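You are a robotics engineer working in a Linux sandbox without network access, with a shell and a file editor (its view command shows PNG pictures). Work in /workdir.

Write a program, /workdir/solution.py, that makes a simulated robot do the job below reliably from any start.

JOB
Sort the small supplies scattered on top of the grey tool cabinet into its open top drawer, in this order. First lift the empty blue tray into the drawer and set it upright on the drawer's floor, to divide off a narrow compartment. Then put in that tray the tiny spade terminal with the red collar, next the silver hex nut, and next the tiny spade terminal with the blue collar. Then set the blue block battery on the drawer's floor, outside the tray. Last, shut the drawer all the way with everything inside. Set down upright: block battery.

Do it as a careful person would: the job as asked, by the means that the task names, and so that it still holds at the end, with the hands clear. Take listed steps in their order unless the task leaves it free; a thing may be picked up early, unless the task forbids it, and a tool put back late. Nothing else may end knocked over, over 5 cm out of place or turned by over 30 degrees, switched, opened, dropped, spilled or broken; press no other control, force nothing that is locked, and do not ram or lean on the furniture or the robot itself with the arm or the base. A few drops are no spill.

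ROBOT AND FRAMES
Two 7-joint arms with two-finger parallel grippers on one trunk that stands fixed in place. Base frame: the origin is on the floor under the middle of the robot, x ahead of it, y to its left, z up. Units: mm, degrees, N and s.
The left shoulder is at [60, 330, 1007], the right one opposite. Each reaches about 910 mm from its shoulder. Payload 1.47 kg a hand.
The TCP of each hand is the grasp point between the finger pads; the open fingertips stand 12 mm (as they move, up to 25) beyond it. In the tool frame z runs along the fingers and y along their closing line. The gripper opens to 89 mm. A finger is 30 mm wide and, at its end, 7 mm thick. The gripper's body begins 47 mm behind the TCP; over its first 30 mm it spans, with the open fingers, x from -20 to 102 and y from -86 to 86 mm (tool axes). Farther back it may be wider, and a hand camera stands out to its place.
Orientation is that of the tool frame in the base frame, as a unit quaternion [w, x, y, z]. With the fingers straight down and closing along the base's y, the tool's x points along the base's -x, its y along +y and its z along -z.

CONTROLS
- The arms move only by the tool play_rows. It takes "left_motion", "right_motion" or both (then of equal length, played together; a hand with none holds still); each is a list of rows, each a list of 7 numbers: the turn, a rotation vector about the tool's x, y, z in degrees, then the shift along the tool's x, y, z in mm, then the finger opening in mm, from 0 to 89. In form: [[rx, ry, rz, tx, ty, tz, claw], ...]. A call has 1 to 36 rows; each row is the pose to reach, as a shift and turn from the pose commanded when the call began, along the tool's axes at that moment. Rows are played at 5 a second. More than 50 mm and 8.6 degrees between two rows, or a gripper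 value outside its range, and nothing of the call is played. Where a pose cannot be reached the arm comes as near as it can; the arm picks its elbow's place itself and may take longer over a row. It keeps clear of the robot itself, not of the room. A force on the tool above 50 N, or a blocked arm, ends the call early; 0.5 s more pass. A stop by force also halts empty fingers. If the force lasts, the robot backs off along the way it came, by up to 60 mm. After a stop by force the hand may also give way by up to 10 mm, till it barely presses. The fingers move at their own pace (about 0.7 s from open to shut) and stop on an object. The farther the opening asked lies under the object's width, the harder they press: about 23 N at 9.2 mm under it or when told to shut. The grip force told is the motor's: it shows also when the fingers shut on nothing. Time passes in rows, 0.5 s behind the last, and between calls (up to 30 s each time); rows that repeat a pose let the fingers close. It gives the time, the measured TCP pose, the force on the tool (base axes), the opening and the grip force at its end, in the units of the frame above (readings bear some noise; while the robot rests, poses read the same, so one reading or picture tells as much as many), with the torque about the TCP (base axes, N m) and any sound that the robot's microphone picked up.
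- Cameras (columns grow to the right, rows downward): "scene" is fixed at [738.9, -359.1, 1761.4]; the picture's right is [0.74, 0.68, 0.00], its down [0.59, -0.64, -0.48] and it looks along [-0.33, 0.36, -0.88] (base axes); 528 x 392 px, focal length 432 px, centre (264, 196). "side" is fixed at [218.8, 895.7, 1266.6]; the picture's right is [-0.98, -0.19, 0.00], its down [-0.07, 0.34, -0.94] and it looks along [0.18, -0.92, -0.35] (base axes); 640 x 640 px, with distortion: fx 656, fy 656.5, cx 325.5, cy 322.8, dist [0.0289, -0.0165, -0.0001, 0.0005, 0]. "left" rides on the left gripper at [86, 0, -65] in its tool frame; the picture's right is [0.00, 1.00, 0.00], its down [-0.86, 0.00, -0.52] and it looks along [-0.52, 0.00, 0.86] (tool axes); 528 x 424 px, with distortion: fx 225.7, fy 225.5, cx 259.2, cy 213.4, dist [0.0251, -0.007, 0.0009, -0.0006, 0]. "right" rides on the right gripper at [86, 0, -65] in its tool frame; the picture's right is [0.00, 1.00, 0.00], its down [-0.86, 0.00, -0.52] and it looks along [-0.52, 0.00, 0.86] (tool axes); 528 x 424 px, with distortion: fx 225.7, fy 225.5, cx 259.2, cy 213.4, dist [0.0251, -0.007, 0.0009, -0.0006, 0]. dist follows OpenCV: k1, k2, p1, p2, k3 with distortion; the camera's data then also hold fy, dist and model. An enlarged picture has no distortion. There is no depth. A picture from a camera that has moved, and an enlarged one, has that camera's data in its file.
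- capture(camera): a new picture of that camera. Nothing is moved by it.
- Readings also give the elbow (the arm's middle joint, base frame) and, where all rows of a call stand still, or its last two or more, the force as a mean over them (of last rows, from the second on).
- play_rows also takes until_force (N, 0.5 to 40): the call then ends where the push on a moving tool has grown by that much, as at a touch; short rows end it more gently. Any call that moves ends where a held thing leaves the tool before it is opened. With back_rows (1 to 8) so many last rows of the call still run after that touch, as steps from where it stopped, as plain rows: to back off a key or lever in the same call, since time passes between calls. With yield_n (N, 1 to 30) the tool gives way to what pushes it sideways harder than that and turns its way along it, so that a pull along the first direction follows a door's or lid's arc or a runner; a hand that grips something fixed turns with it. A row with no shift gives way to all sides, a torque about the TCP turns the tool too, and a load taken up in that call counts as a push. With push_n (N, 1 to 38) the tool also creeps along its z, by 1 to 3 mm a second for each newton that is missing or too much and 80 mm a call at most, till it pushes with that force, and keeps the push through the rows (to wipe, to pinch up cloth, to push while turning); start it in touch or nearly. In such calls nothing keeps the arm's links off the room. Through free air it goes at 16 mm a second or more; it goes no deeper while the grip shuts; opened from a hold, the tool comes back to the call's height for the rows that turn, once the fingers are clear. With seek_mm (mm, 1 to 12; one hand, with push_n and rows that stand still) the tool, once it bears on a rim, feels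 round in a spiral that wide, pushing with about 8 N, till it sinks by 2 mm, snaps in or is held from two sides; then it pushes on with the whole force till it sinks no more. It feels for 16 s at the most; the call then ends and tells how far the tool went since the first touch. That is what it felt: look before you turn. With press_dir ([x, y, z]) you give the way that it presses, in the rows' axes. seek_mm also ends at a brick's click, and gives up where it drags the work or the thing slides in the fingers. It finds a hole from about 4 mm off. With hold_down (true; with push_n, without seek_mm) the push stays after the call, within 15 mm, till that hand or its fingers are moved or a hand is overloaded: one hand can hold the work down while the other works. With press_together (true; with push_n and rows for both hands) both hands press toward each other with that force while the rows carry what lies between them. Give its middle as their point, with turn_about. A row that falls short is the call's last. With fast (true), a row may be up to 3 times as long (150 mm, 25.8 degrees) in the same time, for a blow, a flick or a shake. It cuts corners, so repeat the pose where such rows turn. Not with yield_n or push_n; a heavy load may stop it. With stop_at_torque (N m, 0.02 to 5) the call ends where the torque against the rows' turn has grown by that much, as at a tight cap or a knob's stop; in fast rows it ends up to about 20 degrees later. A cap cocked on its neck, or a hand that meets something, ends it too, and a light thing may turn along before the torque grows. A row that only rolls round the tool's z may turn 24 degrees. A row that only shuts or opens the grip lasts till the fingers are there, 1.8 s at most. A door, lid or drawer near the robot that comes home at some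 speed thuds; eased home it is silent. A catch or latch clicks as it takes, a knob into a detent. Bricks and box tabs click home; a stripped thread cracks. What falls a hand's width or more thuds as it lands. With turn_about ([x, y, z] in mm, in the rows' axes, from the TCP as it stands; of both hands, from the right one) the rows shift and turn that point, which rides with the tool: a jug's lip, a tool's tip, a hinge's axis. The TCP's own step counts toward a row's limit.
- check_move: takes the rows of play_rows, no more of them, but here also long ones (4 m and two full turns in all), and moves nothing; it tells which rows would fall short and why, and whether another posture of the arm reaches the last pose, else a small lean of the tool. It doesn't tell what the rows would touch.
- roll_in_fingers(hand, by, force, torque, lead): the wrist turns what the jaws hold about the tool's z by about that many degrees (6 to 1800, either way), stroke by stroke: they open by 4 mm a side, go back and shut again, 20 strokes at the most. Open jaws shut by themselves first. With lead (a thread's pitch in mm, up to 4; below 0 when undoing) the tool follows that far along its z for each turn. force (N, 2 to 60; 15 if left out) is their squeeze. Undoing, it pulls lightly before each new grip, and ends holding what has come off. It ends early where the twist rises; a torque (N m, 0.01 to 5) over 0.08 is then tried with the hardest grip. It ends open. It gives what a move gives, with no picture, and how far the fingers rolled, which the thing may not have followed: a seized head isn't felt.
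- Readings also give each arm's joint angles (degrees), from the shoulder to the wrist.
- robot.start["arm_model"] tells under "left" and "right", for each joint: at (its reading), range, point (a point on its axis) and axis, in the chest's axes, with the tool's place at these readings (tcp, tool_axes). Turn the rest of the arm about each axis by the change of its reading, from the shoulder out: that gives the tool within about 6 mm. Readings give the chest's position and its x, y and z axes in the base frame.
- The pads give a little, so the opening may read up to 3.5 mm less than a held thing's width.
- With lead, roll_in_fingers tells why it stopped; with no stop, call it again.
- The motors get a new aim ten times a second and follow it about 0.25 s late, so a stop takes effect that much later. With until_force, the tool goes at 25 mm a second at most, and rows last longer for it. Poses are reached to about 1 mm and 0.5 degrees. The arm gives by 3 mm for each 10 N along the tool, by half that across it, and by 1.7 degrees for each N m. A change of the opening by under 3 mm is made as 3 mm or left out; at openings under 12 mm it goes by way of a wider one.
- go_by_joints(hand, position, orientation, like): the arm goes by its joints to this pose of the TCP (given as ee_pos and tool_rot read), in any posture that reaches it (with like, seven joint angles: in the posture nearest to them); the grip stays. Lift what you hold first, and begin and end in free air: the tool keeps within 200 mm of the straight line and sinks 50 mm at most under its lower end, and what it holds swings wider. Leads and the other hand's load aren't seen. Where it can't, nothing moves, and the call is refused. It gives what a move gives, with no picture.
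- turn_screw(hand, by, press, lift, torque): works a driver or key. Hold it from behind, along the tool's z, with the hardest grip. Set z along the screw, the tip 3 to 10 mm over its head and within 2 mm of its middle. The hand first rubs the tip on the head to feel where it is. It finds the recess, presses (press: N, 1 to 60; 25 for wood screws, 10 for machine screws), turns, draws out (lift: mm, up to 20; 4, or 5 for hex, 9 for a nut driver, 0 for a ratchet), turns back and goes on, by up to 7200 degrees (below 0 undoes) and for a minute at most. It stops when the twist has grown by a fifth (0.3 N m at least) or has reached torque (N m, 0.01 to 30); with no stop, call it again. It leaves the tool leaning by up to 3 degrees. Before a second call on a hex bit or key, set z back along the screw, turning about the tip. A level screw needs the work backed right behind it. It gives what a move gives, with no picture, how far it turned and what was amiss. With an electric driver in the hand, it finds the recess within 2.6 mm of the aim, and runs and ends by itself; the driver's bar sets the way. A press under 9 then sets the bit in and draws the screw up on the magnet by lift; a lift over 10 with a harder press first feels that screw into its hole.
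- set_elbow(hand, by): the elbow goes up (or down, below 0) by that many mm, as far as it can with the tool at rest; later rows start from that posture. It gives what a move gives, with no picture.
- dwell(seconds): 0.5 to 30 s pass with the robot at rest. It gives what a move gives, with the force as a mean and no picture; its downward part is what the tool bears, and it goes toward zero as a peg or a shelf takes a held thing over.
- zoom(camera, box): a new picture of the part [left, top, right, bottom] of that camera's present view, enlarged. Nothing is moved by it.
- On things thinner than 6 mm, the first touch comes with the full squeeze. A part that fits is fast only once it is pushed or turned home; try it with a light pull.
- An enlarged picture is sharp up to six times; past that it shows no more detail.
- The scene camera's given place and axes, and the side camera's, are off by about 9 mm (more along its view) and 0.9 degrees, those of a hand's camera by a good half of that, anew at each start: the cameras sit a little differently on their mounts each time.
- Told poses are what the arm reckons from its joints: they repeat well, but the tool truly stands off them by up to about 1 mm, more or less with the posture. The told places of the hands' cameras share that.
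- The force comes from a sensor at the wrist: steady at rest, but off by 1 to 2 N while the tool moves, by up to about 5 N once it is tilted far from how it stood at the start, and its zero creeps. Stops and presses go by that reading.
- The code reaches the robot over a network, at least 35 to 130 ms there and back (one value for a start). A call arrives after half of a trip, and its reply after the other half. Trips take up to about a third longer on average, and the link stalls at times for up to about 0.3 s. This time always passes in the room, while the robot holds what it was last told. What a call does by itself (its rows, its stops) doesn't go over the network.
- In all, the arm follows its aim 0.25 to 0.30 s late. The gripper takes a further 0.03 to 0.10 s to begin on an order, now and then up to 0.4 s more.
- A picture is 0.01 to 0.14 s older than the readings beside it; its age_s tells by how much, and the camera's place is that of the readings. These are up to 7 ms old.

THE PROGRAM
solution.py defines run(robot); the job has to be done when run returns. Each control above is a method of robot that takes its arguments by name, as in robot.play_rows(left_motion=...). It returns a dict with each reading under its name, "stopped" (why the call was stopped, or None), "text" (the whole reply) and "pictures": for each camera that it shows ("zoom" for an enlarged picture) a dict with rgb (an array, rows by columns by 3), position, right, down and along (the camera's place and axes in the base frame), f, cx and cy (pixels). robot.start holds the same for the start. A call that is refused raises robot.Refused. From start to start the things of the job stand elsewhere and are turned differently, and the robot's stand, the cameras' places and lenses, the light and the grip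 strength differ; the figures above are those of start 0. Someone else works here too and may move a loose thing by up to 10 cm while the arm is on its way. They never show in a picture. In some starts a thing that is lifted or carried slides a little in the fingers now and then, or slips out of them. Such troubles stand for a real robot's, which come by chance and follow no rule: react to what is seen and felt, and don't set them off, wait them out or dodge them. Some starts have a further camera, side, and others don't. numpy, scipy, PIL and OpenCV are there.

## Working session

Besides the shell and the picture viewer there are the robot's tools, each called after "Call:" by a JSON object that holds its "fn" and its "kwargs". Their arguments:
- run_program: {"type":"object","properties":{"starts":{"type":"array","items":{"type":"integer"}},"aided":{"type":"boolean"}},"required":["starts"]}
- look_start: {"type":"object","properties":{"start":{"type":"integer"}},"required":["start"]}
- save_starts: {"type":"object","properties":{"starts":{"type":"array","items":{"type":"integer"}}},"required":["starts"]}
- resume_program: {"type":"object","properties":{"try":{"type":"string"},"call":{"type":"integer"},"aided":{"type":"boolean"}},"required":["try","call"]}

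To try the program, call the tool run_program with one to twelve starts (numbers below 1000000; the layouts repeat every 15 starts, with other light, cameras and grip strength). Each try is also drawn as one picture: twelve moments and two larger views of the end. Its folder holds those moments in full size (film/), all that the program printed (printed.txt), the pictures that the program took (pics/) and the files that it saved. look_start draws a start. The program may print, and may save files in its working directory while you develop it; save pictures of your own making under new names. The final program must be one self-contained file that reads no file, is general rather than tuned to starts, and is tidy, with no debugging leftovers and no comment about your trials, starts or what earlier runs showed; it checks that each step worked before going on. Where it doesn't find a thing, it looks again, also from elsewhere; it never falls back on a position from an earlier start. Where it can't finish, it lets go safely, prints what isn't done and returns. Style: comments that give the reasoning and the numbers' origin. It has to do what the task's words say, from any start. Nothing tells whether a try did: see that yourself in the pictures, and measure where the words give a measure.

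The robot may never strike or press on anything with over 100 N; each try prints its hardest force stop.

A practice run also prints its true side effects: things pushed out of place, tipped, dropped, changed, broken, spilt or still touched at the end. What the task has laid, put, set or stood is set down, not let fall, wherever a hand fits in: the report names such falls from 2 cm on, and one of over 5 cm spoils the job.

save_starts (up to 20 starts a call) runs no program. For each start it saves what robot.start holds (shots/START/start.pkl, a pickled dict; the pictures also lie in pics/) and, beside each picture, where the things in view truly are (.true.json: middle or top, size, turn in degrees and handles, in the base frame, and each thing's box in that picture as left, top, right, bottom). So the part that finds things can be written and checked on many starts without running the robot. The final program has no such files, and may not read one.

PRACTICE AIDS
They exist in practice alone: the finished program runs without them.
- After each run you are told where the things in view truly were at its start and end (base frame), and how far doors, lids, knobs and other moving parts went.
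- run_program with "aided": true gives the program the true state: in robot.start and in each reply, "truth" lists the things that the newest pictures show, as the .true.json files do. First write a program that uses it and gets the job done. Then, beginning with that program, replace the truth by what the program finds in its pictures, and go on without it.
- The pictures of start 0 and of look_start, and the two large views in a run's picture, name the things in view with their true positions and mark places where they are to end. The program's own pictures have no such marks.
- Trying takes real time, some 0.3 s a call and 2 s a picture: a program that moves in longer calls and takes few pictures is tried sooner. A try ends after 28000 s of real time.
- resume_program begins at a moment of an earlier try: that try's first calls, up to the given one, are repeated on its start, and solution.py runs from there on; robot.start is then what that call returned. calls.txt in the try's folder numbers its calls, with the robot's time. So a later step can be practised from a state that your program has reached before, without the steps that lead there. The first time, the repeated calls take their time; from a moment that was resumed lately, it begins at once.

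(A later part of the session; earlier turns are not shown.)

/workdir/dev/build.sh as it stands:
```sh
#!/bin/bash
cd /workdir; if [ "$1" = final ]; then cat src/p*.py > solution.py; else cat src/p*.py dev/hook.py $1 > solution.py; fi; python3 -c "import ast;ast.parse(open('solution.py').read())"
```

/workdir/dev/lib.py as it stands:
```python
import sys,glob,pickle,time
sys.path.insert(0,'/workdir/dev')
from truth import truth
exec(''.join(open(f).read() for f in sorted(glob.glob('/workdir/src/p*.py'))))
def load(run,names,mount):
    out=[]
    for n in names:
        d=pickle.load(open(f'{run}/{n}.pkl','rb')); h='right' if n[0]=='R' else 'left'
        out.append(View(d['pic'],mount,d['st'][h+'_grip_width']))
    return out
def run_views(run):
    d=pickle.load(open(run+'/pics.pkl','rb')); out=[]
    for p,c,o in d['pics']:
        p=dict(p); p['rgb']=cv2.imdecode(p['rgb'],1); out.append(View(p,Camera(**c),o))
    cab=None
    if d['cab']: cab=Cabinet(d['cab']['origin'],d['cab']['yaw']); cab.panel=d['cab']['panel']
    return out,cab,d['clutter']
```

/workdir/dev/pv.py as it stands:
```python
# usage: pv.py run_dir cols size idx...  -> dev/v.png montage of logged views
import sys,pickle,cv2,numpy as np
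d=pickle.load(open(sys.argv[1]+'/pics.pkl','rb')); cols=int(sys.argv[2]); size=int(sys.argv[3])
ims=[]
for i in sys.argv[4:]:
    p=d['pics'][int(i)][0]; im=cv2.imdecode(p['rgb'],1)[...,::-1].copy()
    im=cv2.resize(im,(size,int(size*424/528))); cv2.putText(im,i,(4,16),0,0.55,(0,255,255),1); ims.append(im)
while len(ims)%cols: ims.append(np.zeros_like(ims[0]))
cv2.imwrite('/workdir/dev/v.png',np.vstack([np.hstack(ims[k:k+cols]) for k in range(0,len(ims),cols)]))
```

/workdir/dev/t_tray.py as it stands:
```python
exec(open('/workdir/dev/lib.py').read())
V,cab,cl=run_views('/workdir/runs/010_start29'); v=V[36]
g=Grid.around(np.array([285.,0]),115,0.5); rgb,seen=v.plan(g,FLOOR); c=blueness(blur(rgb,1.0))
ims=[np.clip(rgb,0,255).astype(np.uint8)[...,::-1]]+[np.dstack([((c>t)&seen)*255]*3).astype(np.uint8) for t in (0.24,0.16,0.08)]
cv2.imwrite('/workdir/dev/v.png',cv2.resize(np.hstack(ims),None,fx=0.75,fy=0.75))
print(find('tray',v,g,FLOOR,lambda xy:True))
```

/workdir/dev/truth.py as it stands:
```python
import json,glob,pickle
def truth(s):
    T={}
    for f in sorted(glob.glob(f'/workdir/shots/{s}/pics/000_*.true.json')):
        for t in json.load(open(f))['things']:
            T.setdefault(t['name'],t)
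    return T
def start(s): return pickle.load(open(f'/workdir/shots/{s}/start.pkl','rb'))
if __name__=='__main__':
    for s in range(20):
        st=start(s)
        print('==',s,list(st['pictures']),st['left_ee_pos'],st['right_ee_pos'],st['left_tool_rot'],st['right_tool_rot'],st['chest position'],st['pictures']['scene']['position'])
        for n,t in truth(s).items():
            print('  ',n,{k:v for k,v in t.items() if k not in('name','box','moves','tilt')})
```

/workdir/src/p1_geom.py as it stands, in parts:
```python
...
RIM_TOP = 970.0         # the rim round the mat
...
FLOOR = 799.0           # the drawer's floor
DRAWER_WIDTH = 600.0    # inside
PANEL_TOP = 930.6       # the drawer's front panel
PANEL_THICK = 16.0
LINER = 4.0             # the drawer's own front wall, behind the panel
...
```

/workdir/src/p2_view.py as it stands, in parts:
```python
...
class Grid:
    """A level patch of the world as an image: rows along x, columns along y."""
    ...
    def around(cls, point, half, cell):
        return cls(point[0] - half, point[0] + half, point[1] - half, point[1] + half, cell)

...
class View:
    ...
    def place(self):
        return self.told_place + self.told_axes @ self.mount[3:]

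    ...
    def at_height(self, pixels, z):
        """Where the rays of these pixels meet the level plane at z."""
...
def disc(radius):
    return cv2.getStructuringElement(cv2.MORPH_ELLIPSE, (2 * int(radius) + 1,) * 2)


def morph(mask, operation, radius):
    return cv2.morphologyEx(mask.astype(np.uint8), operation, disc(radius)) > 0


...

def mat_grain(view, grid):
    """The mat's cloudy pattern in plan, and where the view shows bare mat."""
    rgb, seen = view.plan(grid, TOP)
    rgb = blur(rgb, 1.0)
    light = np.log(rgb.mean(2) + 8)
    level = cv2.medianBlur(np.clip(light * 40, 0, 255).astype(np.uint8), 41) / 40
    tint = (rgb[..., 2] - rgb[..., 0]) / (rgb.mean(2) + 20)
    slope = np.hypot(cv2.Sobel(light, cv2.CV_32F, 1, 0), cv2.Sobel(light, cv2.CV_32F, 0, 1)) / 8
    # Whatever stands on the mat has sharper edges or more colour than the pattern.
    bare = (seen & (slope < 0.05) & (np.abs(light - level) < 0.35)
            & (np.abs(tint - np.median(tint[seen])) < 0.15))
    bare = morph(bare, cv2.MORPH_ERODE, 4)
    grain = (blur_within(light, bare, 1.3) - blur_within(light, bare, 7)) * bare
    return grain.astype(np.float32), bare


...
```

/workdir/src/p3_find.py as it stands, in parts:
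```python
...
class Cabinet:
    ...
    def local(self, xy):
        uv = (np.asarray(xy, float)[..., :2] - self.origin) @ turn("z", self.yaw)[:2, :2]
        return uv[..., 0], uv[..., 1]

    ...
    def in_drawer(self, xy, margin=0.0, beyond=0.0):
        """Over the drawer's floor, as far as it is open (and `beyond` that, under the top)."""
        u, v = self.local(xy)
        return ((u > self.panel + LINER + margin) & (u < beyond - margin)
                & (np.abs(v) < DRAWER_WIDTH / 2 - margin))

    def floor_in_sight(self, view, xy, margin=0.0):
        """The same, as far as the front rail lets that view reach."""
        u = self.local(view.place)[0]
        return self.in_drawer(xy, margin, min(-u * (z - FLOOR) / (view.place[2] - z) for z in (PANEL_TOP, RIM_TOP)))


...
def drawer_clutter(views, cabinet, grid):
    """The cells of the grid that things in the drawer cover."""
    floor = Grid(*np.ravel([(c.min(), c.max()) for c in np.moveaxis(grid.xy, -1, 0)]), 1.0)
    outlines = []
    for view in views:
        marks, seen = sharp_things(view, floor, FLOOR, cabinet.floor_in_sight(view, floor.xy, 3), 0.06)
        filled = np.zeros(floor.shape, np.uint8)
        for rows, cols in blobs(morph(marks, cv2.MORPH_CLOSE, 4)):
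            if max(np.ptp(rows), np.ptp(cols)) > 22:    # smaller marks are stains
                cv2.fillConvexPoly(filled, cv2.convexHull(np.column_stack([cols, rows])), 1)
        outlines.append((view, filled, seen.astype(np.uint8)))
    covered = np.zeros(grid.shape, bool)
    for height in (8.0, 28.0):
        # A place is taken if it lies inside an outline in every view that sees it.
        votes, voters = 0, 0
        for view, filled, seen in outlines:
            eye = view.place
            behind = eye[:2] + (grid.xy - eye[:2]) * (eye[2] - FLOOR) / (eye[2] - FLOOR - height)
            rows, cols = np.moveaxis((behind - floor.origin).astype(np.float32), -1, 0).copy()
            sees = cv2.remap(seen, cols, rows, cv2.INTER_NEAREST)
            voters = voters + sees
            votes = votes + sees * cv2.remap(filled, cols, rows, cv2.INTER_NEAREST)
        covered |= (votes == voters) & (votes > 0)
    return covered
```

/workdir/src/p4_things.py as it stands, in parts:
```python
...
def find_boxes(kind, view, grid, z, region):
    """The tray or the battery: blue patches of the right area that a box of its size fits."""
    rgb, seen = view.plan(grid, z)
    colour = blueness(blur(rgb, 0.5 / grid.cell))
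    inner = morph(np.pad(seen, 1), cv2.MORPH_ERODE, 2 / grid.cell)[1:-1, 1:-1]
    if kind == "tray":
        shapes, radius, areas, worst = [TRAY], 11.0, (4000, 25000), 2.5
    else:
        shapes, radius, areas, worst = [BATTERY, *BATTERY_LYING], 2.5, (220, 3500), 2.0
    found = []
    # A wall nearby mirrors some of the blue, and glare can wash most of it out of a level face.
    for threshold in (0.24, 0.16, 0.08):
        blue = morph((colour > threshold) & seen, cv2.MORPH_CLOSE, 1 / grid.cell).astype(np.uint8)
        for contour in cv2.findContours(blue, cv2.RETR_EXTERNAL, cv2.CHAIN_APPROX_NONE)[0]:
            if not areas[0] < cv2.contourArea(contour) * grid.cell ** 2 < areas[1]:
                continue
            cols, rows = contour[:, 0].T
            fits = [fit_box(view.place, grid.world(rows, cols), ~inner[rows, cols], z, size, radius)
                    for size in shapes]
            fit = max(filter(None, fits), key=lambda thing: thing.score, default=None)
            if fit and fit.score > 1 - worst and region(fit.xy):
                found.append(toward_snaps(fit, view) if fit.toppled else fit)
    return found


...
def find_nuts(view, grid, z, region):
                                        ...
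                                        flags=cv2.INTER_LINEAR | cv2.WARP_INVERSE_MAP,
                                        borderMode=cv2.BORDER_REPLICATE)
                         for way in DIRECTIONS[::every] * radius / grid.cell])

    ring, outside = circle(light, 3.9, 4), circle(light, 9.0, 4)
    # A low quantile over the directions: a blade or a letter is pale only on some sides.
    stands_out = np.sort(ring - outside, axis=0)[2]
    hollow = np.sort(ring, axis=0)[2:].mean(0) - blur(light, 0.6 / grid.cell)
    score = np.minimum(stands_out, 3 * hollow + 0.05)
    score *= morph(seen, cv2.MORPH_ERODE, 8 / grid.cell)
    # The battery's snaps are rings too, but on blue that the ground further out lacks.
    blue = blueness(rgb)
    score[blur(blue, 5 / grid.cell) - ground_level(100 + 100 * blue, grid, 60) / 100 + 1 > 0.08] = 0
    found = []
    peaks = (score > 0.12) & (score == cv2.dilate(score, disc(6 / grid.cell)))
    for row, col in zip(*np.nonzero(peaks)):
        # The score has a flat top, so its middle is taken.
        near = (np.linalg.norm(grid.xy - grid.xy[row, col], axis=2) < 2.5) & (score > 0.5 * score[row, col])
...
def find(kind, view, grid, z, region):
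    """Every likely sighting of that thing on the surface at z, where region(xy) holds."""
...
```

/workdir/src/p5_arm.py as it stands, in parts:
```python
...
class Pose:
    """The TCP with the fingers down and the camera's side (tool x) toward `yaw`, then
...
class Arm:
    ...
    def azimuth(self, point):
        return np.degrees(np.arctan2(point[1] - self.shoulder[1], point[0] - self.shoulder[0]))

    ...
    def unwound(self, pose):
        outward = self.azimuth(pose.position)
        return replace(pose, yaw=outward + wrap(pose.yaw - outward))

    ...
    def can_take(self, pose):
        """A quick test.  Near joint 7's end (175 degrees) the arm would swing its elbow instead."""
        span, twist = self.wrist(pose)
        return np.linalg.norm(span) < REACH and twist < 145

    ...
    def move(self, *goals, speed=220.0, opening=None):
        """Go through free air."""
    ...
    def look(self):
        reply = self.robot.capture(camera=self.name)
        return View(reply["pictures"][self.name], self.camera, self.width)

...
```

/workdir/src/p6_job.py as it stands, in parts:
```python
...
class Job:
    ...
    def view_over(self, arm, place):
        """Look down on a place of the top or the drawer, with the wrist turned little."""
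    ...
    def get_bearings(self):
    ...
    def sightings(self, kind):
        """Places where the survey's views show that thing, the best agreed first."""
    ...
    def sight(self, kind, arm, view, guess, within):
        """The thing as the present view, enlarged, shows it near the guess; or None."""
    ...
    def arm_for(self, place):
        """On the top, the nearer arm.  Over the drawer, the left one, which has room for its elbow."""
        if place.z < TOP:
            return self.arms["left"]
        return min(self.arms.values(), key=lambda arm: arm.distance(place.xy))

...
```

View /workdir/dev/v.png

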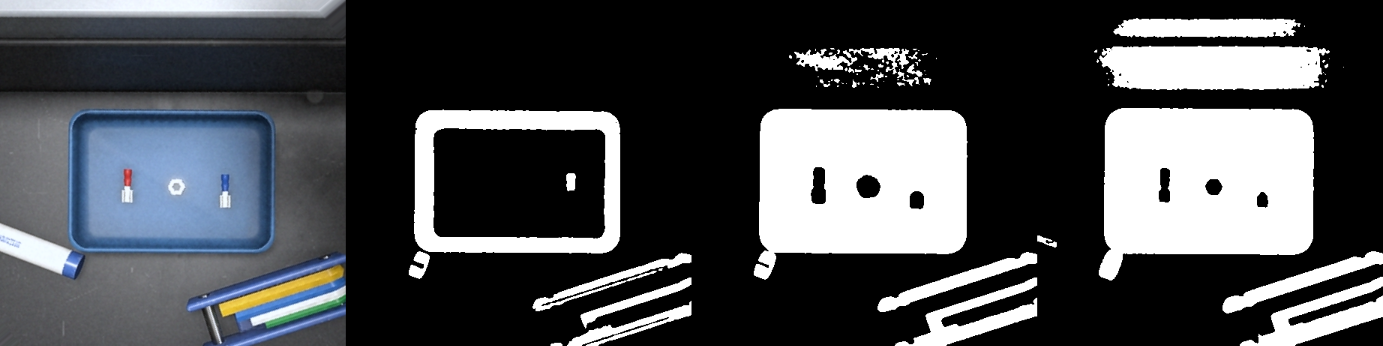

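```bash
cd /workdir && rm -rf old/* && cp src/* old/ && python3 - <<'E'
import re
def sub(f,a,b):
    s=open(f).read(); assert s.count(a)==1,(f,a,s.count(a)); open(f,'w').write(s.replace(a,b))
# sight of the floor from a low camera
sub('src/p3_find.py','''        u = self.local(view.place)[0]
        return self.in_drawer(xy, margin, min(-u * (z - FLOOR) / (view.place[2] - z) for z in (PANEL_TOP, RIM_TOP)))
''','''        u, height = self.local(view.place)[0], view.place[2]
        limits = [-u * (z - FLOOR) / (height - z) for z in (PANEL_TOP, RIM_TOP) if z < height]
        return self.in_drawer(xy, margin, min([self.panel + DRAWER_DEPTH, *limits]))
''')
sub('src/p1_geom.py','''DRAWER_WIDTH = 600.0    # inside
''','''DRAWER_WIDTH = 600.0    # inside
DRAWER_DEPTH = 402.0
''')
sub('src/p4_things.py','''        blue = morph((colour > threshold) & seen, cv2.MORPH_CLOSE, 1 / grid.cell).astype(np.uint8)
        for contour in cv2.findContours(blue, cv2.RETR_EXTERNAL, cv2.CHAIN_APPROX_NONE)[0]:
''','''        blue = morph((colour > threshold) & seen, cv2.MORPH_CLOSE, 1 / grid.cell)
        if kind == "tray":      # part it from slimmer blue things that touch its outline
            blue = cv2.fillPoly(blue.astype(np.uint8), outlines(blue), 1) > 0
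            blue &= morph(blue | ~seen, cv2.MORPH_OPEN, 9 / grid.cell)
        for contour in outlines(blue):
''')
sub('src/p2_view.py','''def mat_grain(view, grid):''','''def outlines(mask):
    return cv2.findContours(mask.astype(np.uint8), cv2.RETR_EXTERNAL, cv2.CHAIN_APPROX_NONE)[0]


def mat_grain(view, grid):''')
s=open('src/p3_find.py').read()
s=s.replace('''    outlines = []
''','''    shadows = []
''').replace('outlines.append((view','shadows.append((view').replace('in outlines:','in shadows:')
open('src/p3_find.py','w').write(s)
E
python3 dev/t_tray.py
cat > dev/x_button.py <<'E'
def _explore(robot):
    job=Job(robot); job.get_bearings()
    for g in job.sightings('nut')[:3]:
        arm=job.arm_for(g); v=job.view_over(arm,g); t=job.sight('nut',arm,v,g,15)
        if t:
            p=arm.unwound(Pose(np.array([*t.xy,1020.]),arm.azimuth(t.xy)+60))
            if arm.can_take(p) and t.xy[0]<700:
                arm.move(p.at_height(1070),p,opening=25); job.sight('nut',arm,arm.look(),t,20)
_run=_explore
E
dev/build.sh dev/x_button.py
```

```text
[Thing(xy=array([291.87353122,   1.03634404]), z=799.0, yaw=np.float64(89.67798236132563), size=array([130.,  90.,  22.]), score=np.float64(0.7766201289133576)), Thing(xy=array([291.86294323,   1.03428338]), z=799.0, yaw=np.float64(89.50087247194776), size=array([130.,  90.,  22.]), score=np.float64(0.7663175880337114)), Thing(xy=array([291.84119948,   1.04787588]), z=799.0, yaw=np.float64(89.71942548982338), size=array([130.,  90.,  22.]), score=np.float64(0.7381590424836517))]
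```

Call:
{"fn": "run_program", "kwargs": {"starts": [16,17,22], "aided": true}}

```text
start 16: the program ran to its end; ended at 80 s after 43 calls; force stops 0; side effects: none; picture: runs/011_start16/film.png
truly, at the start (base frame, mm): small parts tray middle [618.0, 32.0, 971.0], turned -98.0 degrees; top tool cabinet drawer inside top [431.0, 60.0, 799.0], turned -90.0 degrees; red spade terminal middle [462.0, -7.0, 962.0], turned 81.0 degrees; hex nut middle [505.0, -49.0, 962.0], turned -5.0 degrees; blue spade terminal middle [539.0, -14.0, 962.0], turned -109.0 degrees; block battery middle [449.0, 148.0, 984.0], turned -143.0 degrees; top tool cabinet drawer middle [331.0, 60.0, 841.0], slid to 200.0 (shut 0.0, open 375.0)
truly, at the end (base frame, mm): small parts tray middle [618.0, 32.0, 971.0], turned -98.0 degrees; top tool cabinet drawer inside top [431.0, 60.0, 799.0], turned -90.0 degrees; red spade terminal middle [462.0, -7.0, 962.0], turned 81.0 degrees; hex nut middle [505.0, -49.0, 962.0], turned -5.0 degrees; blue spade terminal middle [539.0, -14.0, 962.0], turned -109.0 degrees; block battery middle [449.0, 148.0, 984.0], turned -143.0 degrees; top tool cabinet drawer middle [331.0, 60.0, 841.0], slid to 200.0 (shut 0.0, open 375.0); hex key set middle [370.0, 115.0, 813.0], turned -72.0 degrees; kitchen scale tare button middle [626.0, 231.0, 979.0], slid to -0.0 (shut 0.0, open 2.0); tape measure middle [334.0, 273.0, 832.0], turned -105.0 degrees; marker pen middle [321.0, -73.0, 808.0], turned -109.0 degrees; kitchen scale middle [710.0, 289.0, 969.0], turned -88.0 degrees; second tool cabinet drawer middle [531.0, 60.0, 694.0], slid to 0.0 (shut 0.0, open 375.0); sponge middle [800.0, 69.0, 976.0]
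truly, parts that move: top tool cabinet drawer slides from 0 (shut) to 375 (open) mm: 200 at the start, 200 to 200 on the way, 200 at the end; kitchen scale tare button slides from 0 (shut) to 2 (open) mm: -0 at the start, -0 to -0 on the way, -0 at the end; second tool cabinet drawer slides from 0 (shut) to 375 (open) mm: 0 at the start, 0 to 0 on the way, 0 at the end

start 17: the program ran to its end; ended at 80 s after 42 calls; force stops 0; side effects: none; picture: runs/011_start17/film.png
truly, at the start (base frame, mm): small parts tray middle [603.0, 150.0, 971.0], turned -2.0 degrees; top tool cabinet drawer inside top [431.0, 60.0, 799.0], turned -90.0 degrees; red spade terminal middle [501.0, 142.0, 962.0], turned 45.0 degrees; hex nut middle [553.0, 16.0, 962.0], turned 140.0 degrees; blue spade terminal middle [461.0, -87.0, 962.0], turned -80.0 degrees; block battery middle [502.0, -201.0, 984.0], turned 42.0 degrees; top tool cabinet drawer middle [331.0, 60.0, 841.0], slid to 200.0 (shut 0.0, open 375.0); kitchen scale tare button middle [626.0, 256.0, 979.0], slid to -0.0 (shut 0.0, open 2.0); tape measure middle [334.0, 273.0, 832.0], turned -105.0 degrees; hex key set middle [370.0, 115.0, 813.0], turned -72.0 degrees; marker pen middle [321.0, -73.0, 808.0], turned -109.0 degrees
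truly, at the end (base frame, mm): small parts tray middle [603.0, 150.0, 971.0], turned -2.0 degrees; top tool cabinet drawer inside top [431.0, 60.0, 799.0], turned -90.0 degrees; red spade terminal middle [501.0, 142.0, 962.0], turned 45.0 degrees; hex nut middle [553.0, 16.0, 962.0], turned 140.0 degrees; blue spade terminal middle [461.0, -87.0, 962.0], turned -80.0 degrees; block battery middle [502.0, -201.0, 984.0], turned 42.0 degrees; top tool cabinet drawer middle [331.0, 60.0, 841.0], slid to 200.0 (shut 0.0, open 375.0); sponge middle [800.0, 94.0, 976.0]; kitchen scale tare button middle [626.0, 256.0, 979.0], slid to -0.0 (shut 0.0, open 2.0); kitchen scale middle [710.0, 314.0, 969.0], turned -88.0 degrees
truly, parts that move: top tool cabinet drawer slides from 0 (shut) to 375 (open) mm: 200 at the start, 200 to 200 on the way, 200 at the end; kitchen scale tare button slides from 0 (shut) to 2 (open) mm: -0 at the start, -0 to -0 on the way, -0 at the end; second tool cabinet drawer slides from 0 (shut) to 375 (open) mm: 0 at the start, 0 to 0 on the way, 0 at the end

start 22: the program ran to its end; ended at 86 s after 45 calls; force stops 0; side effects: none; picture: runs/011_start22/film.png
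truly, at the start (base frame, mm): small parts tray middle [675.0, -165.0, 971.0], turned -131.0 degrees; top tool cabinet drawer inside top [431.0, 10.0, 799.0], turned -90.0 degrees; red spade terminal middle [527.0, 228.0, 962.0], turned -110.0 degrees; hex nut middle [553.0, 160.0, 962.0], turned -82.0 degrees; block battery middle [474.0, -217.0, 984.0], turned 83.0 degrees; top tool cabinet drawer middle [331.0, 10.0, 841.0], slid to 200.0 (shut 0.0, open 375.0); kitchen scale tare button middle [626.0, 15.0, 979.0], slid to -0.0 (shut 0.0, open 2.0); tape measure middle [334.0, 223.0, 832.0], turned -105.0 degrees
truly, at the end (base frame, mm): small parts tray middle [675.0, -165.0, 971.0], turned -131.0 degrees; top tool cabinet drawer inside top [431.0, 10.0, 799.0], turned -90.0 degrees; red spade terminal middle [527.0, 228.0, 962.0], turned -110.0 degrees; hex nut middle [553.0, 160.0, 962.0], turned -82.0 degrees; block battery middle [474.0, -217.0, 984.0], turned 83.0 degrees; top tool cabinet drawer middle [331.0, 10.0, 841.0], slid to 200.0 (shut 0.0, open 375.0); kitchen scale tare button middle [626.0, 15.0, 979.0], slid to -0.0 (shut 0.0, open 2.0); kitchen scale middle [710.0, 73.0, 969.0], turned -88.0 degrees; sponge middle [800.0, -147.0, 976.0]; flat screwdriver middle [533.0, -103.0, 814.0], turned -70.0 degrees; hex key set middle [370.0, 65.0, 813.0], turned -72.0 degrees; second tool cabinet drawer middle [531.0, 10.0, 694.0], slid to 0.0 (shut 0.0, open 375.0); marker pen middle [321.0, -123.0, 808.0], turned -109.0 degrees; tape measure middle [334.0, 223.0, 832.0], turned -105.0 degrees
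truly, parts that move: top tool cabinet drawer slides from 0 (shut) to 375 (open) mm: 200 at the start, 200 to 200 on the way, 200 at the end; kitchen scale tare button slides from 0 (shut) to 2 (open) mm: -0 at the start, -0 to -0 on the way, -0 at the end; second tool cabinet drawer slides from 0 (shut) to 375 (open) mm: 0 at the start, 0 to 0 on the way, 0 at the end
```

```bash
cd /workdir && for s in 16 17 22; do grep "> sight \[" runs/011_start$s/log.txt | cut -c1-150; done; python3 dev/pv.py runs/011_start16 4 380 9 10 11 12 13 14 15 16 17 18; cp dev/v.png dev/v1.png;  python3 dev/pv.py runs/011_start22 4 380 13 14 15 16 17 18 19 20; python3 -c "
import cv2,numpy as np
cv2.imwrite('/workdir/dev/v.png',np.vstack([cv2.imread('/workdir/dev/v1.png'),cv2.imread('/workdir/dev/v.png')]))"
```

```text
  > sight [nut right view9 Thing(506.2,-50.7 z960 yaw0 s1.55 h5) 15] -> Thing(505.7,-51.1 z960 yaw0 s1.81 h5) 0.1s
  > sight [nut right view11 Thing(505.7,-51.1 z960 yaw0 s1.81 h5) 20] -> Thing(506.2,-50.2 z960 yaw0 s2.23 h5) 0.1s
  > sight [nut left view13 Thing(622.5,226.9 z960 yaw0 s1.08 h5) 15] -> Thing(626.4,232.8 z960 yaw0 s0.70 h5) 0.1s
  > sight [nut left view15 Thing(626.4,232.8 z960 yaw0 s0.70 h5) 20] -> Thing(619.5,222.0 z960 yaw0 s1.36 h5) 0.1s
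  > sight [nut left view17 Thing(425.8,122.6 z960 yaw0 s0.54 h5) 15] -> None 0.1s
  > sight [nut left view9 Thing(553.4,16.5 z960 yaw0 s1.71 h5) 15] -> Thing(553.8,16.2 z960 yaw0 s2.05 h5) 0.1s
  > sight [nut left view11 Thing(553.8,16.2 z960 yaw0 s2.05 h5) 20] -> Thing(554.1,16.2 z960 yaw0 s1.51 h5) 0.1s
  > sight [nut left view13 Thing(622.0,255.8 z960 yaw0 s1.11 h5) 15] -> Thing(625.7,253.3 z960 yaw0 s0.68 h5) 0.1s
  > sight [nut left view15 Thing(625.7,253.3 z960 yaw0 s0.68 h5) 20] -> Thing(619.6,250.1 z960 yaw0 s0.98 h5) 0.1s
  > sight [nut left view17 Thing(807.7,138.2 z960 yaw0 s0.46 h5) 15] -> None 0.1s
  > sight [nut left view9 Thing(553.4,159.1 z960 yaw0 s2.42 h5) 15] -> Thing(552.7,158.9 z960 yaw0 s2.52 h5) 0.1s
  > sight [nut left view11 Thing(552.7,158.9 z960 yaw0 s2.52 h5) 20] -> Thing(553.3,158.8 z960 yaw0 s2.21 h5) 0.1s
  > sight [nut left view13 Thing(620.7,4.5 z960 yaw0 s1.08 h5) 15] -> Thing(624.7,12.2 z960 yaw0 s0.73 h5) 0.1s
  > sight [nut left view15 Thing(624.7,12.2 z960 yaw0 s0.73 h5) 20] -> Thing(615.1,10.0 z960 yaw0 s1.03 h5) 0.1s
  > sight [nut left view17 Thing(626.9,24.2 z960 yaw0 s0.93 h5) 15] -> Thing(624.7,16.7 z960 yaw0 s0.70 h5) 0.1s
  > sight [nut left view19 Thing(624.7,16.7 z960 yaw0 s0.70 h5) 20] -> Thing(614.9,9.3 z960 yaw0 s1.11 h5) 0.1s
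```

View /workdir/dev/v.png

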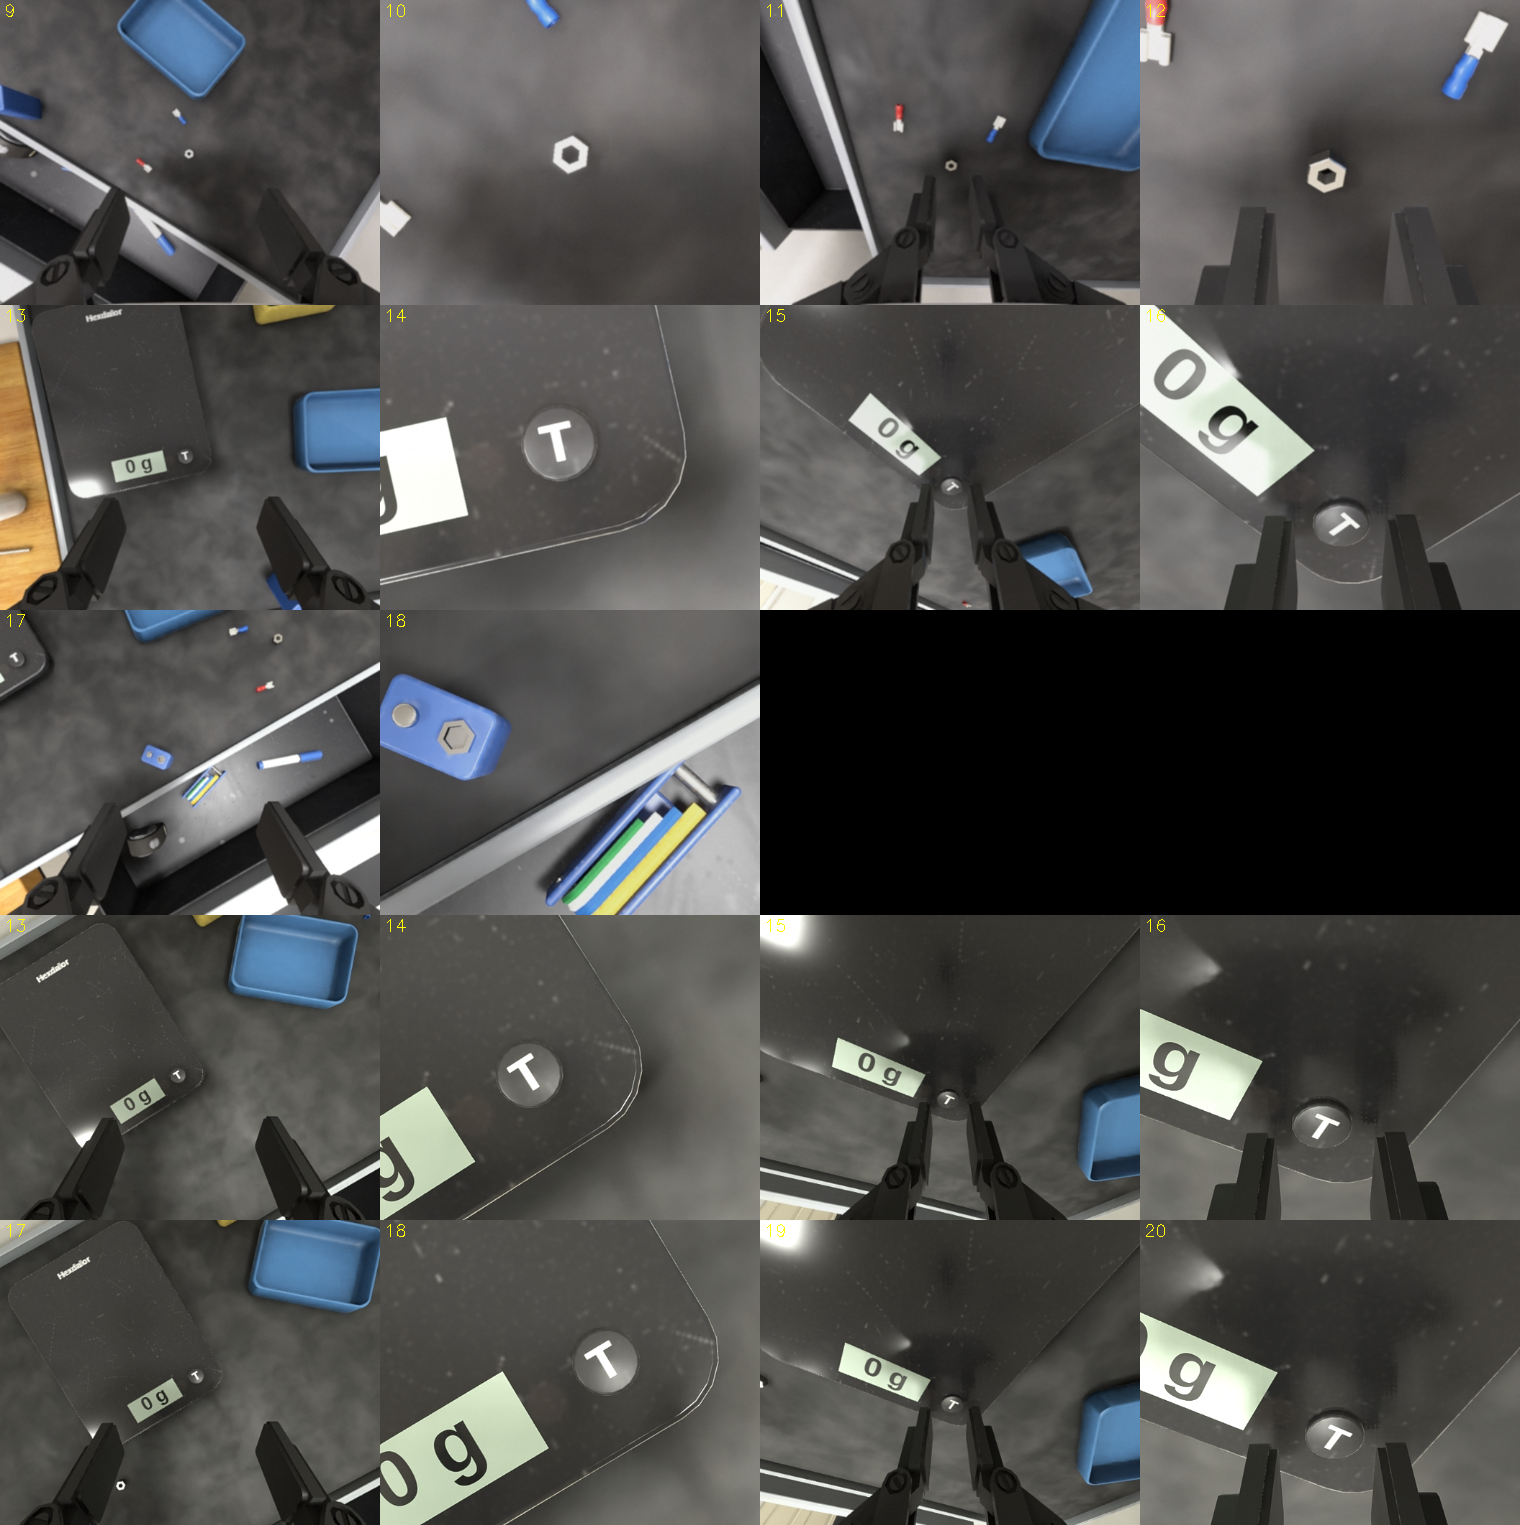

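```bash
cd /workdir && python3 - <<'E'
def sub(f,a,b):
    s=open(f).read(); assert s.count(a)==1,(f,a,s.count(a)); open(f,'w').write(s.replace(a,b))
sub('src/p4_things.py','''    score = np.minimum(stands_out, 3 * hollow + 0.05)
''','''    # A nut's face is evenly pale, unlike a round button with a paler letter on it.
    uneven = cv2.dilate(light, disc(6 / grid.cell)) - np.sort(ring, axis=0)[2]
    score = np.minimum(stands_out - 0.6 * uneven, 3 * hollow + 0.05)
''')
E
cat > dev/t_sight.py <<'E'
# replays every logged close look for a kind with the present detector
exec(open('/workdir/dev/lib.py').read())
import re,collections
kind=sys.argv[1]; R=collections.defaultdict(list)
for run in sys.argv[2:]:
    V,cab,cl=run_views(run); last=None; sv=[]
    for l in open(run+'/log.txt'):
        m=re.match(r'\s+view (\d+)',l)
        if m: last=int(m[1])
        m=re.match(r'\s+> sight \[(.*?) (left|right) view(\d+) Thing\(([-\d.]+),([-\d.]+) z(\d+).*?\) (\d+)\] -> (.*)',l)
        if m and m[1]==kind:
            xy=np.array([float(m[4]),float(m[5])]); w=int(m[7]); z=float(m[6]); rad=w+{"tray":90,"battery":45}.get(kind,18)
            f=find(kind,V[last],Grid.around(xy,rad+10,0.25 if rad<40 else 0.5),z,lambda p:np.linalg.norm(p-xy)<w)
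            old=re.search(r' s(-?[\d.]+)',m[8])
            R['top' if z>900 else 'drawer',w].append('%s:%d %s>%s'%(run[-2:],last,old[1] if old else '-','/'.join('%.2f'%t.score for t in f[:2]) or '-'))
for k in sorted(R): print(k,' | '.join(R[k]))
E
python3 dev/t_sight.py nut runs/009_start* runs/01[01]_start*
cat > dev/t_survey.py <<'E'
exec(open('/workdir/dev/lib.py').read())
import types
kind=sys.argv[1]
for run in sys.argv[2:]:
    V,cab,cl=run_views(run); j=types.SimpleNamespace(cabinet=cab,top_views=V[:6])
    print(run[-2:],' '.join('(%.0f,%.0f %.2f)'%(*t.xy,t.score) for t in Job.sightings(j,kind)[:4]))
E
python3 dev/t_survey.py nut runs/009_start* runs/010_start*
```

```text
('drawer', 15) 15:41 0.38>1.33 | 19:28 ->1.25 | 19:31 ->1.15 | 19:33 ->- | 19:36 ->- | 19:39 0.26>1.34 | 20:28 0.32>1.23 | 16:28 1.27>1.25 | 17:28 1.10>1.04 | 18:28 1.09>1.08 | 21:28 2.02>2.00 | 22:28 1.67>1.66 | 23:28 1.15>1.14 | 24:28 1.35>1.34 | 25:28 1.53>1.51 | 26:28 1.18>1.13 | 27:28 1.91>1.88 | 28:35 1.68>1.64 | 29:28 1.46>1.43
('drawer', 120) 19:29 0.44>1.77 | 19:34 ->0.27 | 19:37 0.41>1.77
('top', 8) 15:39 0.91>2.32 | 19:26 0.86>2.06 | 20:26 0.60>1.93 | 16:26 1.87>1.71 | 17:26 1.55>1.51 | 18:26 1.46>1.45 | 21:26 2.34>2.32 | 22:26 2.12>2.11 | 23:26 2.14>2.12 | 24:26 2.34>2.32 | 25:26 2.02>2.01 | 26:26 2.51>2.49 | 27:26 2.21>2.18 | 28:33 2.60>2.41 | 29:26 1.97>1.49
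('top', 15) 15:37 0.97>0.98 | 19:24 0.67>1.94 | 20:24 0.84>2.30 | 16:24 1.75>1.72 | 17:24 1.78>1.73 | 18:24 1.82>1.81 | 21:24 2.66>2.64 | 22:24 2.47>2.44 | 23:24 1.68>1.64 | 24:24 2.20>1.97 | 25:24 1.98>1.96 | 26:24 2.11>1.93 | 27:24 2.43>2.41 | 28:31 2.47>2.42 | 29:24 1.95>1.94 | 16:10 1.81>1.79 | 16:14 0.70>- | 16:18 ->- | 17:10 2.05>1.99 | 17:14 0.68>- | 17:18 ->- | 22:10 2.52>2.50 | 22:14 0.73>- | 22:18 0.70>-
('top', 20) 16:12 2.23>2.19 | 16:16 1.36>0.38 | 17:12 1.51>1.47 | 17:16 0.98>- | 22:12 2.21>2.18 | 22:16 1.03>- | 22:20 1.11>-
15 (541,-166 1.90) (614,142 0.16)
19 (456,-9 1.77) (571,207 0.26)
20 (602,-193 2.26) (618,89 0.20)
16 (506,-51 1.41) (622,227 0.53) (623,289 0.12)
17 (554,16 1.41) (622,256 0.29) (619,317 0.17)
18 (527,154 1.62) (621,117 0.78)
21 (469,342 2.23) (621,240 0.32) (662,383 0.16)
22 (553,159 2.20) (624,82 0.15)
23 (441,67 1.52) (802,3 0.21)
24 (647,167 1.99) (621,234 0.54) (772,37 0.13)
25 (439,163 1.80) (617,122 0.15)
26 (640,195 1.95) (637,314 0.25)
27 (507,-168 2.17)
28 (447,-77 1.47) (670,-14 0.54) (636,160 0.17)
29 (517,122 2.10) (661,207 0.27)
```

```bash
cd /workdir && for k in "red terminal" "blue terminal" tray; do python3 dev/t_sight.py "$k" runs/009_start* runs/010_start* | grep -v "^('top', 15" | cut -c1-900; done; for k in "red terminal" "blue terminal" battery tray; do python3 dev/t_survey.py "$k" runs/009_start* runs/010_start* | tr '\n' ';'; echo; done
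```

```text
('drawer', 15) 15:35 0.73>0.95 | 19:22 0.42>0.89 | 20:22 0.80>0.92 | 16:21 0.92>0.92 | 17:21 0.93>0.93 | 18:21 0.92>0.92 | 21:21 0.96>0.96 | 22:21 0.98>0.98 | 23:21 0.94>0.94 | 24:21 0.95>0.95 | 25:21 0.96>0.96 | 26:21 0.97>0.97 | 27:21 0.95>0.95 | 28:28 0.96>0.97 | 29:21 0.98>0.98
('top', 8) 15:33 0.98>0.98 | 19:20 0.65>0.92 | 20:20 0.94>0.94 | 16:19 0.98>0.98 | 17:19 0.99>0.99 | 18:19 0.97>0.97 | 21:19 0.98>0.98 | 22:19 0.99>0.99 | 23:19 0.95>0.95 | 24:19 0.95>0.95 | 25:19 0.97>0.97 | 26:19 0.96>0.96 | 27:19 0.97>0.97 | 28:26 0.99>0.99 | 29:19 1.00>1.00
('drawer', 8) 16:46 ->1.03 | 16:50 ->- | 16:54 ->1.03 | 16:58 ->1.03 | 16:62 ->- | 16:66 ->1.02 | 16:70 ->1.03
('drawer', 15) 15:47 0.83>0.83 | 19:49 ->0.89 | 19:52 0.51>0.88 | 20:34 0.58>0.80 | 16:35 ->- | 16:38 ->- | 16:41 ->- | 16:44 0.91>0.90 | 16:48 0.90>0.90 | 16:52 0.91>0.91 | 16:56 0.91>0.91 | 16:60 0.90>0.90 | 16:64 0.91>0.91 | 16:68 0.90>0.90 | 17:35 0.85>0.85 | 18:35 0.81>0.81 | 21:35 0.84>0.84 | 22:35 0.83>0.83 | 23:43 0.82>0.82 | 24:35 0.83>0.83 | 25:35 ->- | 25:38 0.84>0.84 | 26:35 0.82>0.82 | 27:35 0.81>0.81 | 28:42 0.86>0.86 | 29:35 0.88>0.88
('drawer', 120) 19:50 0.71>0.78 | 16:36 ->- | 16:39 ->0.40 | 16:42 0.87>0.87 | 25:36 0.79>0.79
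('top', 8) 15:45 1.00>1.00 | 19:43 0.94>0.94 | 19:47 0.94>0.94 | 20:32 0.99>0.99 | 16:33 0.98>0.98 | 17:33 0.98>0.98 | 18:33 0.96>0.96 | 21:33 0.94>0.94 | 22:33 0.94>0.94 | 23:33 0.95>0.95 | 23:37 1.00>1.00 | 23:41 0.96>0.96 | 24:33 1.00>1.00 | 25:33 0.97>0.97 | 26:33 0.96>0.96 | 27:33 0.96>0.97 | 28:40 1.00>1.00 | 29:33 0.96>0.96
('drawer', 15) 15:29 0.75>0.81/0.79 | 19:16 0.65>0.78/0.59 | 20:16 0.86>0.83/0.77 | 16:15 0.82>0.82/0.80 | 16:22 0.84>0.84/0.80 | 16:29 0.84>0.83/0.82 | 17:15 0.78>0.75/0.71 | 17:22 0.88>0.85/0.84 | 17:29 0.79>0.75/0.74 | 17:36 0.78>0.76/0.76 | 18:15 0.84>0.87/0.83 | 18:22 0.86>0.88/0.77 | 18:29 0.85>0.84/0.84 | 18:36 0.86>0.82/0.81 | 21:15 0.80>0.77/0.69 | 21:22 0.74>0.69 | 21:29 0.84>0.86/0.70 | 21:36 0.79>0.76/0.66 | 22:15 0.84>0.82/0.80 | 22:22 0.80>0.76/0.54 | 22:29 0.87>0.86/0.84 | 22:36 0.86>0.81/0.80 | 23:15 0.79>0.81/0.72 | 23:22 0.81>0.80/0.76 | 23:29 0.76>0.79/0.74 | 23:44 0.86>0.83/0.80 | 24:15 0.81>0.76/0.54 | 24:22 0.89>0.84/0.81 | 24:29 0.87>0.83/0.81 | 24:36 0.84>0.82/0.78 | 25:15 0.69>0.58 | 25:22 0.52>0.31/-0.33 | 25:29 0.70>0.73 | 25:39 0.74>0.69 | 26:15 0.84>0.84/0.83 | 26:22 0.85>0.81/0.80 | 26:29 0.83>0.81/0.80 | 26:36 0.88>0.83/0.80 | 27:15 0.78>0.81/0.80 | 27:22 0
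('top', 8) 15:12 ->- | 15:19 0.51>0.48/0.29 | 15:21 ->- | 15:25 0.43>0.34/0.32 | 15:27 0.04>0.05/-0.15 | 19:12 0.33>0.25 | 19:14 -0.19>-0.24 | 20:12 0.37>0.39/0.26 | 20:14 -0.16>-0.05/-0.19 | 16:12 0.40>0.34/0.19 | 17:12 0.33>0.12 | 18:12 0.36>0.15 | 21:12 0.59>0.58/0.50 | 22:12 0.52>0.47/0.37 | 23:12 0.06>0.02/-0.18 | 24:12 0.43>0.43/0.17 | 25:12 0.35>0.27/-0.62 | 26:12 0.29>0.24 | 27:12 0.32>0.26/0.19 | 28:12 ->- | 28:19 0.27>0.27/0.21 | 29:12 0.46>0.42/0.25
('top', 120) 15:15 0.84>0.83/0.80 | 28:15 0.76>0.75/0.75
15 (692,-39 0.93);19 (514,290 0.90);20 (500,148 0.88);16 (463,-8 0.85);17 (502,142 0.87);18 (511,44 0.89);21 (653,121 0.91);22 (527,227 0.90);23 (518,356 0.91);24 (443,319 0.89);25 (447,-46 0.86);26 (551,213 0.91);27 (590,340 0.90);28 (676,-13 0.92);29 (638,-50 0.91);
15 (566,21 0.91);19 (570,-100 0.89) (731,-86 0.55) (588,-54 0.28) (618,-33 0.17);20 (528,-57 0.89) (461,-198 0.45) (683,-77 0.18);16 (540,-16 0.87) (435,120 0.55) (423,168 0.36);17 (462,-87 0.86) (676,130 0.25) (513,-201 0.21);18 (596,-145 0.90) (436,-21 0.61) (463,27 0.28) (481,15 0.21);21 (481,194 0.87) (719,-28 0.15) (680,-51 0.20) (743,-22 0.15);22 (682,-289 0.92) (713,-110 0.22);23 (562,8 0.90) (506,-227 0.44) (751,-51 0.16);24 (538,-81 0.92);25 (442,-86 0.86) (745,-248 0.37);26 (671,182 0.94) (517,171 0.47) (604,34 0.22);27 (432,-150 0.89) (672,-63 0.71) (696,-7 0.47) (587,1 0.15);28 (524,119 0.89) (571,-227 0.22);29 (587,60 0.95) (782,-1 0.42) (639,-155 0.23) (705,-223 0.19);
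15 (446,-211 0.56);19 (699,-105 0.68);20 (470,-184 0.72);16 (450,145 0.31);17 (503,-201 0.55);18 (467,17 0.54);21 (565,-181 0.57);22 (474,-217 0.64);23 (540,-220 0.64);24 (477,51 0.63);25 (711,-241 0.59);26 (549,173 0.63);27 (683,-40 0.60);28 (722,-112 0.51);29 (757,-33 0.49);
15 (645,-173 0.45);19 (588,4 0.03);20 (634,-84 0.69);16 (619,31 -0.02);17 (604,150 0.59);18 (637,-47 0.45);21 (680,9 0.18);22 (675,-165 0.68);23 (713,-65 0.67);24 (594,70 -0.12);25 (619,-35 0.22);26 (544,68 -0.16);27 (544,-39 0.43);28 (607,-186 0.47);29 (699,-168 0.53);
```

```bash
cd /workdir && grep -n "" runs/010_start25/log.txt | sed -n '/plan_grasp \[blue/,/is_stowed \[blue.*True/p' | cut -c1-170 | tail -32; python3 dev/pv.py runs/010_start16 3 450 46 50 62; cp dev/v.png dev/v1.png;  python3 dev/pv.py runs/010_start25 3 450 22 35 39; python3 -c "
import cv2,numpy as np
cv2.imwrite('/workdir/dev/v.png',np.vstack([cv2.imread('/workdir/dev/v1.png'),cv2.imread('/workdir/dev/v.png')]))"
```

```text
182:     held [-22.7  -0.1  21.5] thought [-14.7   3.1  22.3] yaw -174.0 tilt 11 [434.0, -83.0, 994.0]
183:  > pick_up [blue terminal Thing(442.3,-86.3 z960 yaw55 s0.99 h5) view30] -> None 0.4s
184:117 t226.9 r 4  [456.6, -79.2, 1055.1] F [-0.4, 0.0, 0.4] w 7.6 28.4 q3 19 q4 105 q7 22 ey -305 
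185:     held [-22.9  -0.3  22.1] thought [-14.7   3.1  22.3] yaw -174.0 tilt 10 [434.0, -83.0, 1033.0]
186:  > plan_setting [right] -> [Pose(291.2,77.3,827.8 y-0 p0 r0) Thing(276.5,74.2 z802 yaw-0 s0.00 h5)] 0.8s
187:118 t230.3 r 10  [291.0, 76.9, 1055.9] F [-0.5, 0.0, 0.2] w 7.6 28.4 q3 33 q4 105 q7 59 ey -291 
188:     held [-23.    0.   21.9] thought [-14.7   3.1  22.3] yaw 176.0 tilt 10 [268.0, 77.0, 1034.0]
189:119 t238.1 r 36 uf4.0 [291.0, 76.8, 878.4] F [-0.4, 0.1, 0.5] w 7.6 27.6 q3 33 q4 125 q7 64 ey -267 
190:     held [-23.   -0.2  21.4] thought [-14.7   3.1  22.3] yaw 177.0 tilt 10 [268.0, 77.0, 857.0]
191:120 t240.3 r 8 uf4.0 [291.0, 77.6, 840.6] F [-0.5, 0.3, 0.3] w 7.6 27.6 q3 32 q4 127 q7 67 ey -255 
192:     held [-23.   -0.4  21.6] thought [-14.7   3.1  22.3] yaw 177.0 tilt 10 [268.0, 78.0, 819.0]
193:121 t242.8 r 12 uf4.0 [291.8, 78.0, 827.7] F [-0.4, -0.1, 0.5] w 7.6 27.8 q3 31 q4 127 q7 68 ey -251 TOUCH
194:     held [-22.8   0.   21.7] thought [-14.7   3.1  22.3] yaw 177.0 tilt 10 [269.0, 78.0, 806.0]
195:122 t244.1 r 3  [291.7, 76.9, 828.8] F [-0.4, 0.0, 0.2] w 7.6 28.3 q3 32 q4 128 q7 68 ey -252 
196:     held [-22.7  -0.1  21.8] thought [-14.7   3.1  22.3] yaw 177.0 tilt 10 [269.0, 77.0, 807.0]
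197:123 t245.5 r 3  [291.7, 76.9, 828.8] F [-0.3, 0.0, 0.2] w 18.5 0.1 q3 32 q4 128 q7 68 ey -252 
198:124 t247.3 r 6  [291.4, 77.3, 864.2] F [-0.4, -0.2, 0.5] w 18.5 0.1 q3 33 q4 126 q7 65 ey -263 
199:  > set_down [right] -> None 0.8s
200:125 t249.9 r 10  [291.1, 78.0, 1055.1] F [-0.6, -0.3, 0.1] w 18.5 0.0 q3 33 q4 105 q7 59 ey -291 
201:126 t253.4 r 14  [425.4, -291.4, 1298.9] F [-0.6, 0.0, 0.4] w 88.8 0.1 q3 1 q4 62 q7 0 ey -326 
202:127 t256.8 l 14  [279.9, 102.9, 1070.0] F [0.0, -0.2, -0.1] w 88.8 0.2 q3 9 q4 155 q7 -10 ey 449 
203:  view 34 (424, 528) f226 [ 308.   74. 1170.]
204:  view 35 (425, 528) f1091 [ 308.   74. 1170.]
205:  > sight [blue terminal left view34 Thing(276.5,74.2 z802 yaw-0 s0.00 h5) 15] -> None 0.0s
206:  view 36 (425, 528) f400 [ 308.   74. 1170.]
207:  > sight [blue terminal left view34 Thing(276.5,74.2 z802 yaw-0 s0.00 h5) 120] -> Thing(265.9,75.1 z802 yaw-1 s0.79 h5) 0.2s
208:131 t258.5 l 3  [280.2, 104.1, 1070.0] F [-0.1, -0.1, -0.1] w 88.8 0.0 q3 8 q4 155 q7 -11 ey 450 
209:  view 37 (424, 528) f226 [ 308.   75. 1170.]
210:  view 38 (425, 528) f1091 [ 308.   75. 1170.]
211:  > sight [blue terminal left view37 Thing(265.9,75.1 z802 yaw-1 s0.79 h5) 15] -> Thing(266.0,74.9 z802 yaw-2 s0.84 h5) 0.1s
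212:  > locate [blue terminal] -> [Thing(266.0,74.9 z802 yaw-2 s0.84 h5) view37] 0.4s
213:  > is_stowed [blue terminal Thing(266.0,74.9 z802 yaw-2 s0.84 h5)] -> True 0.0s
```

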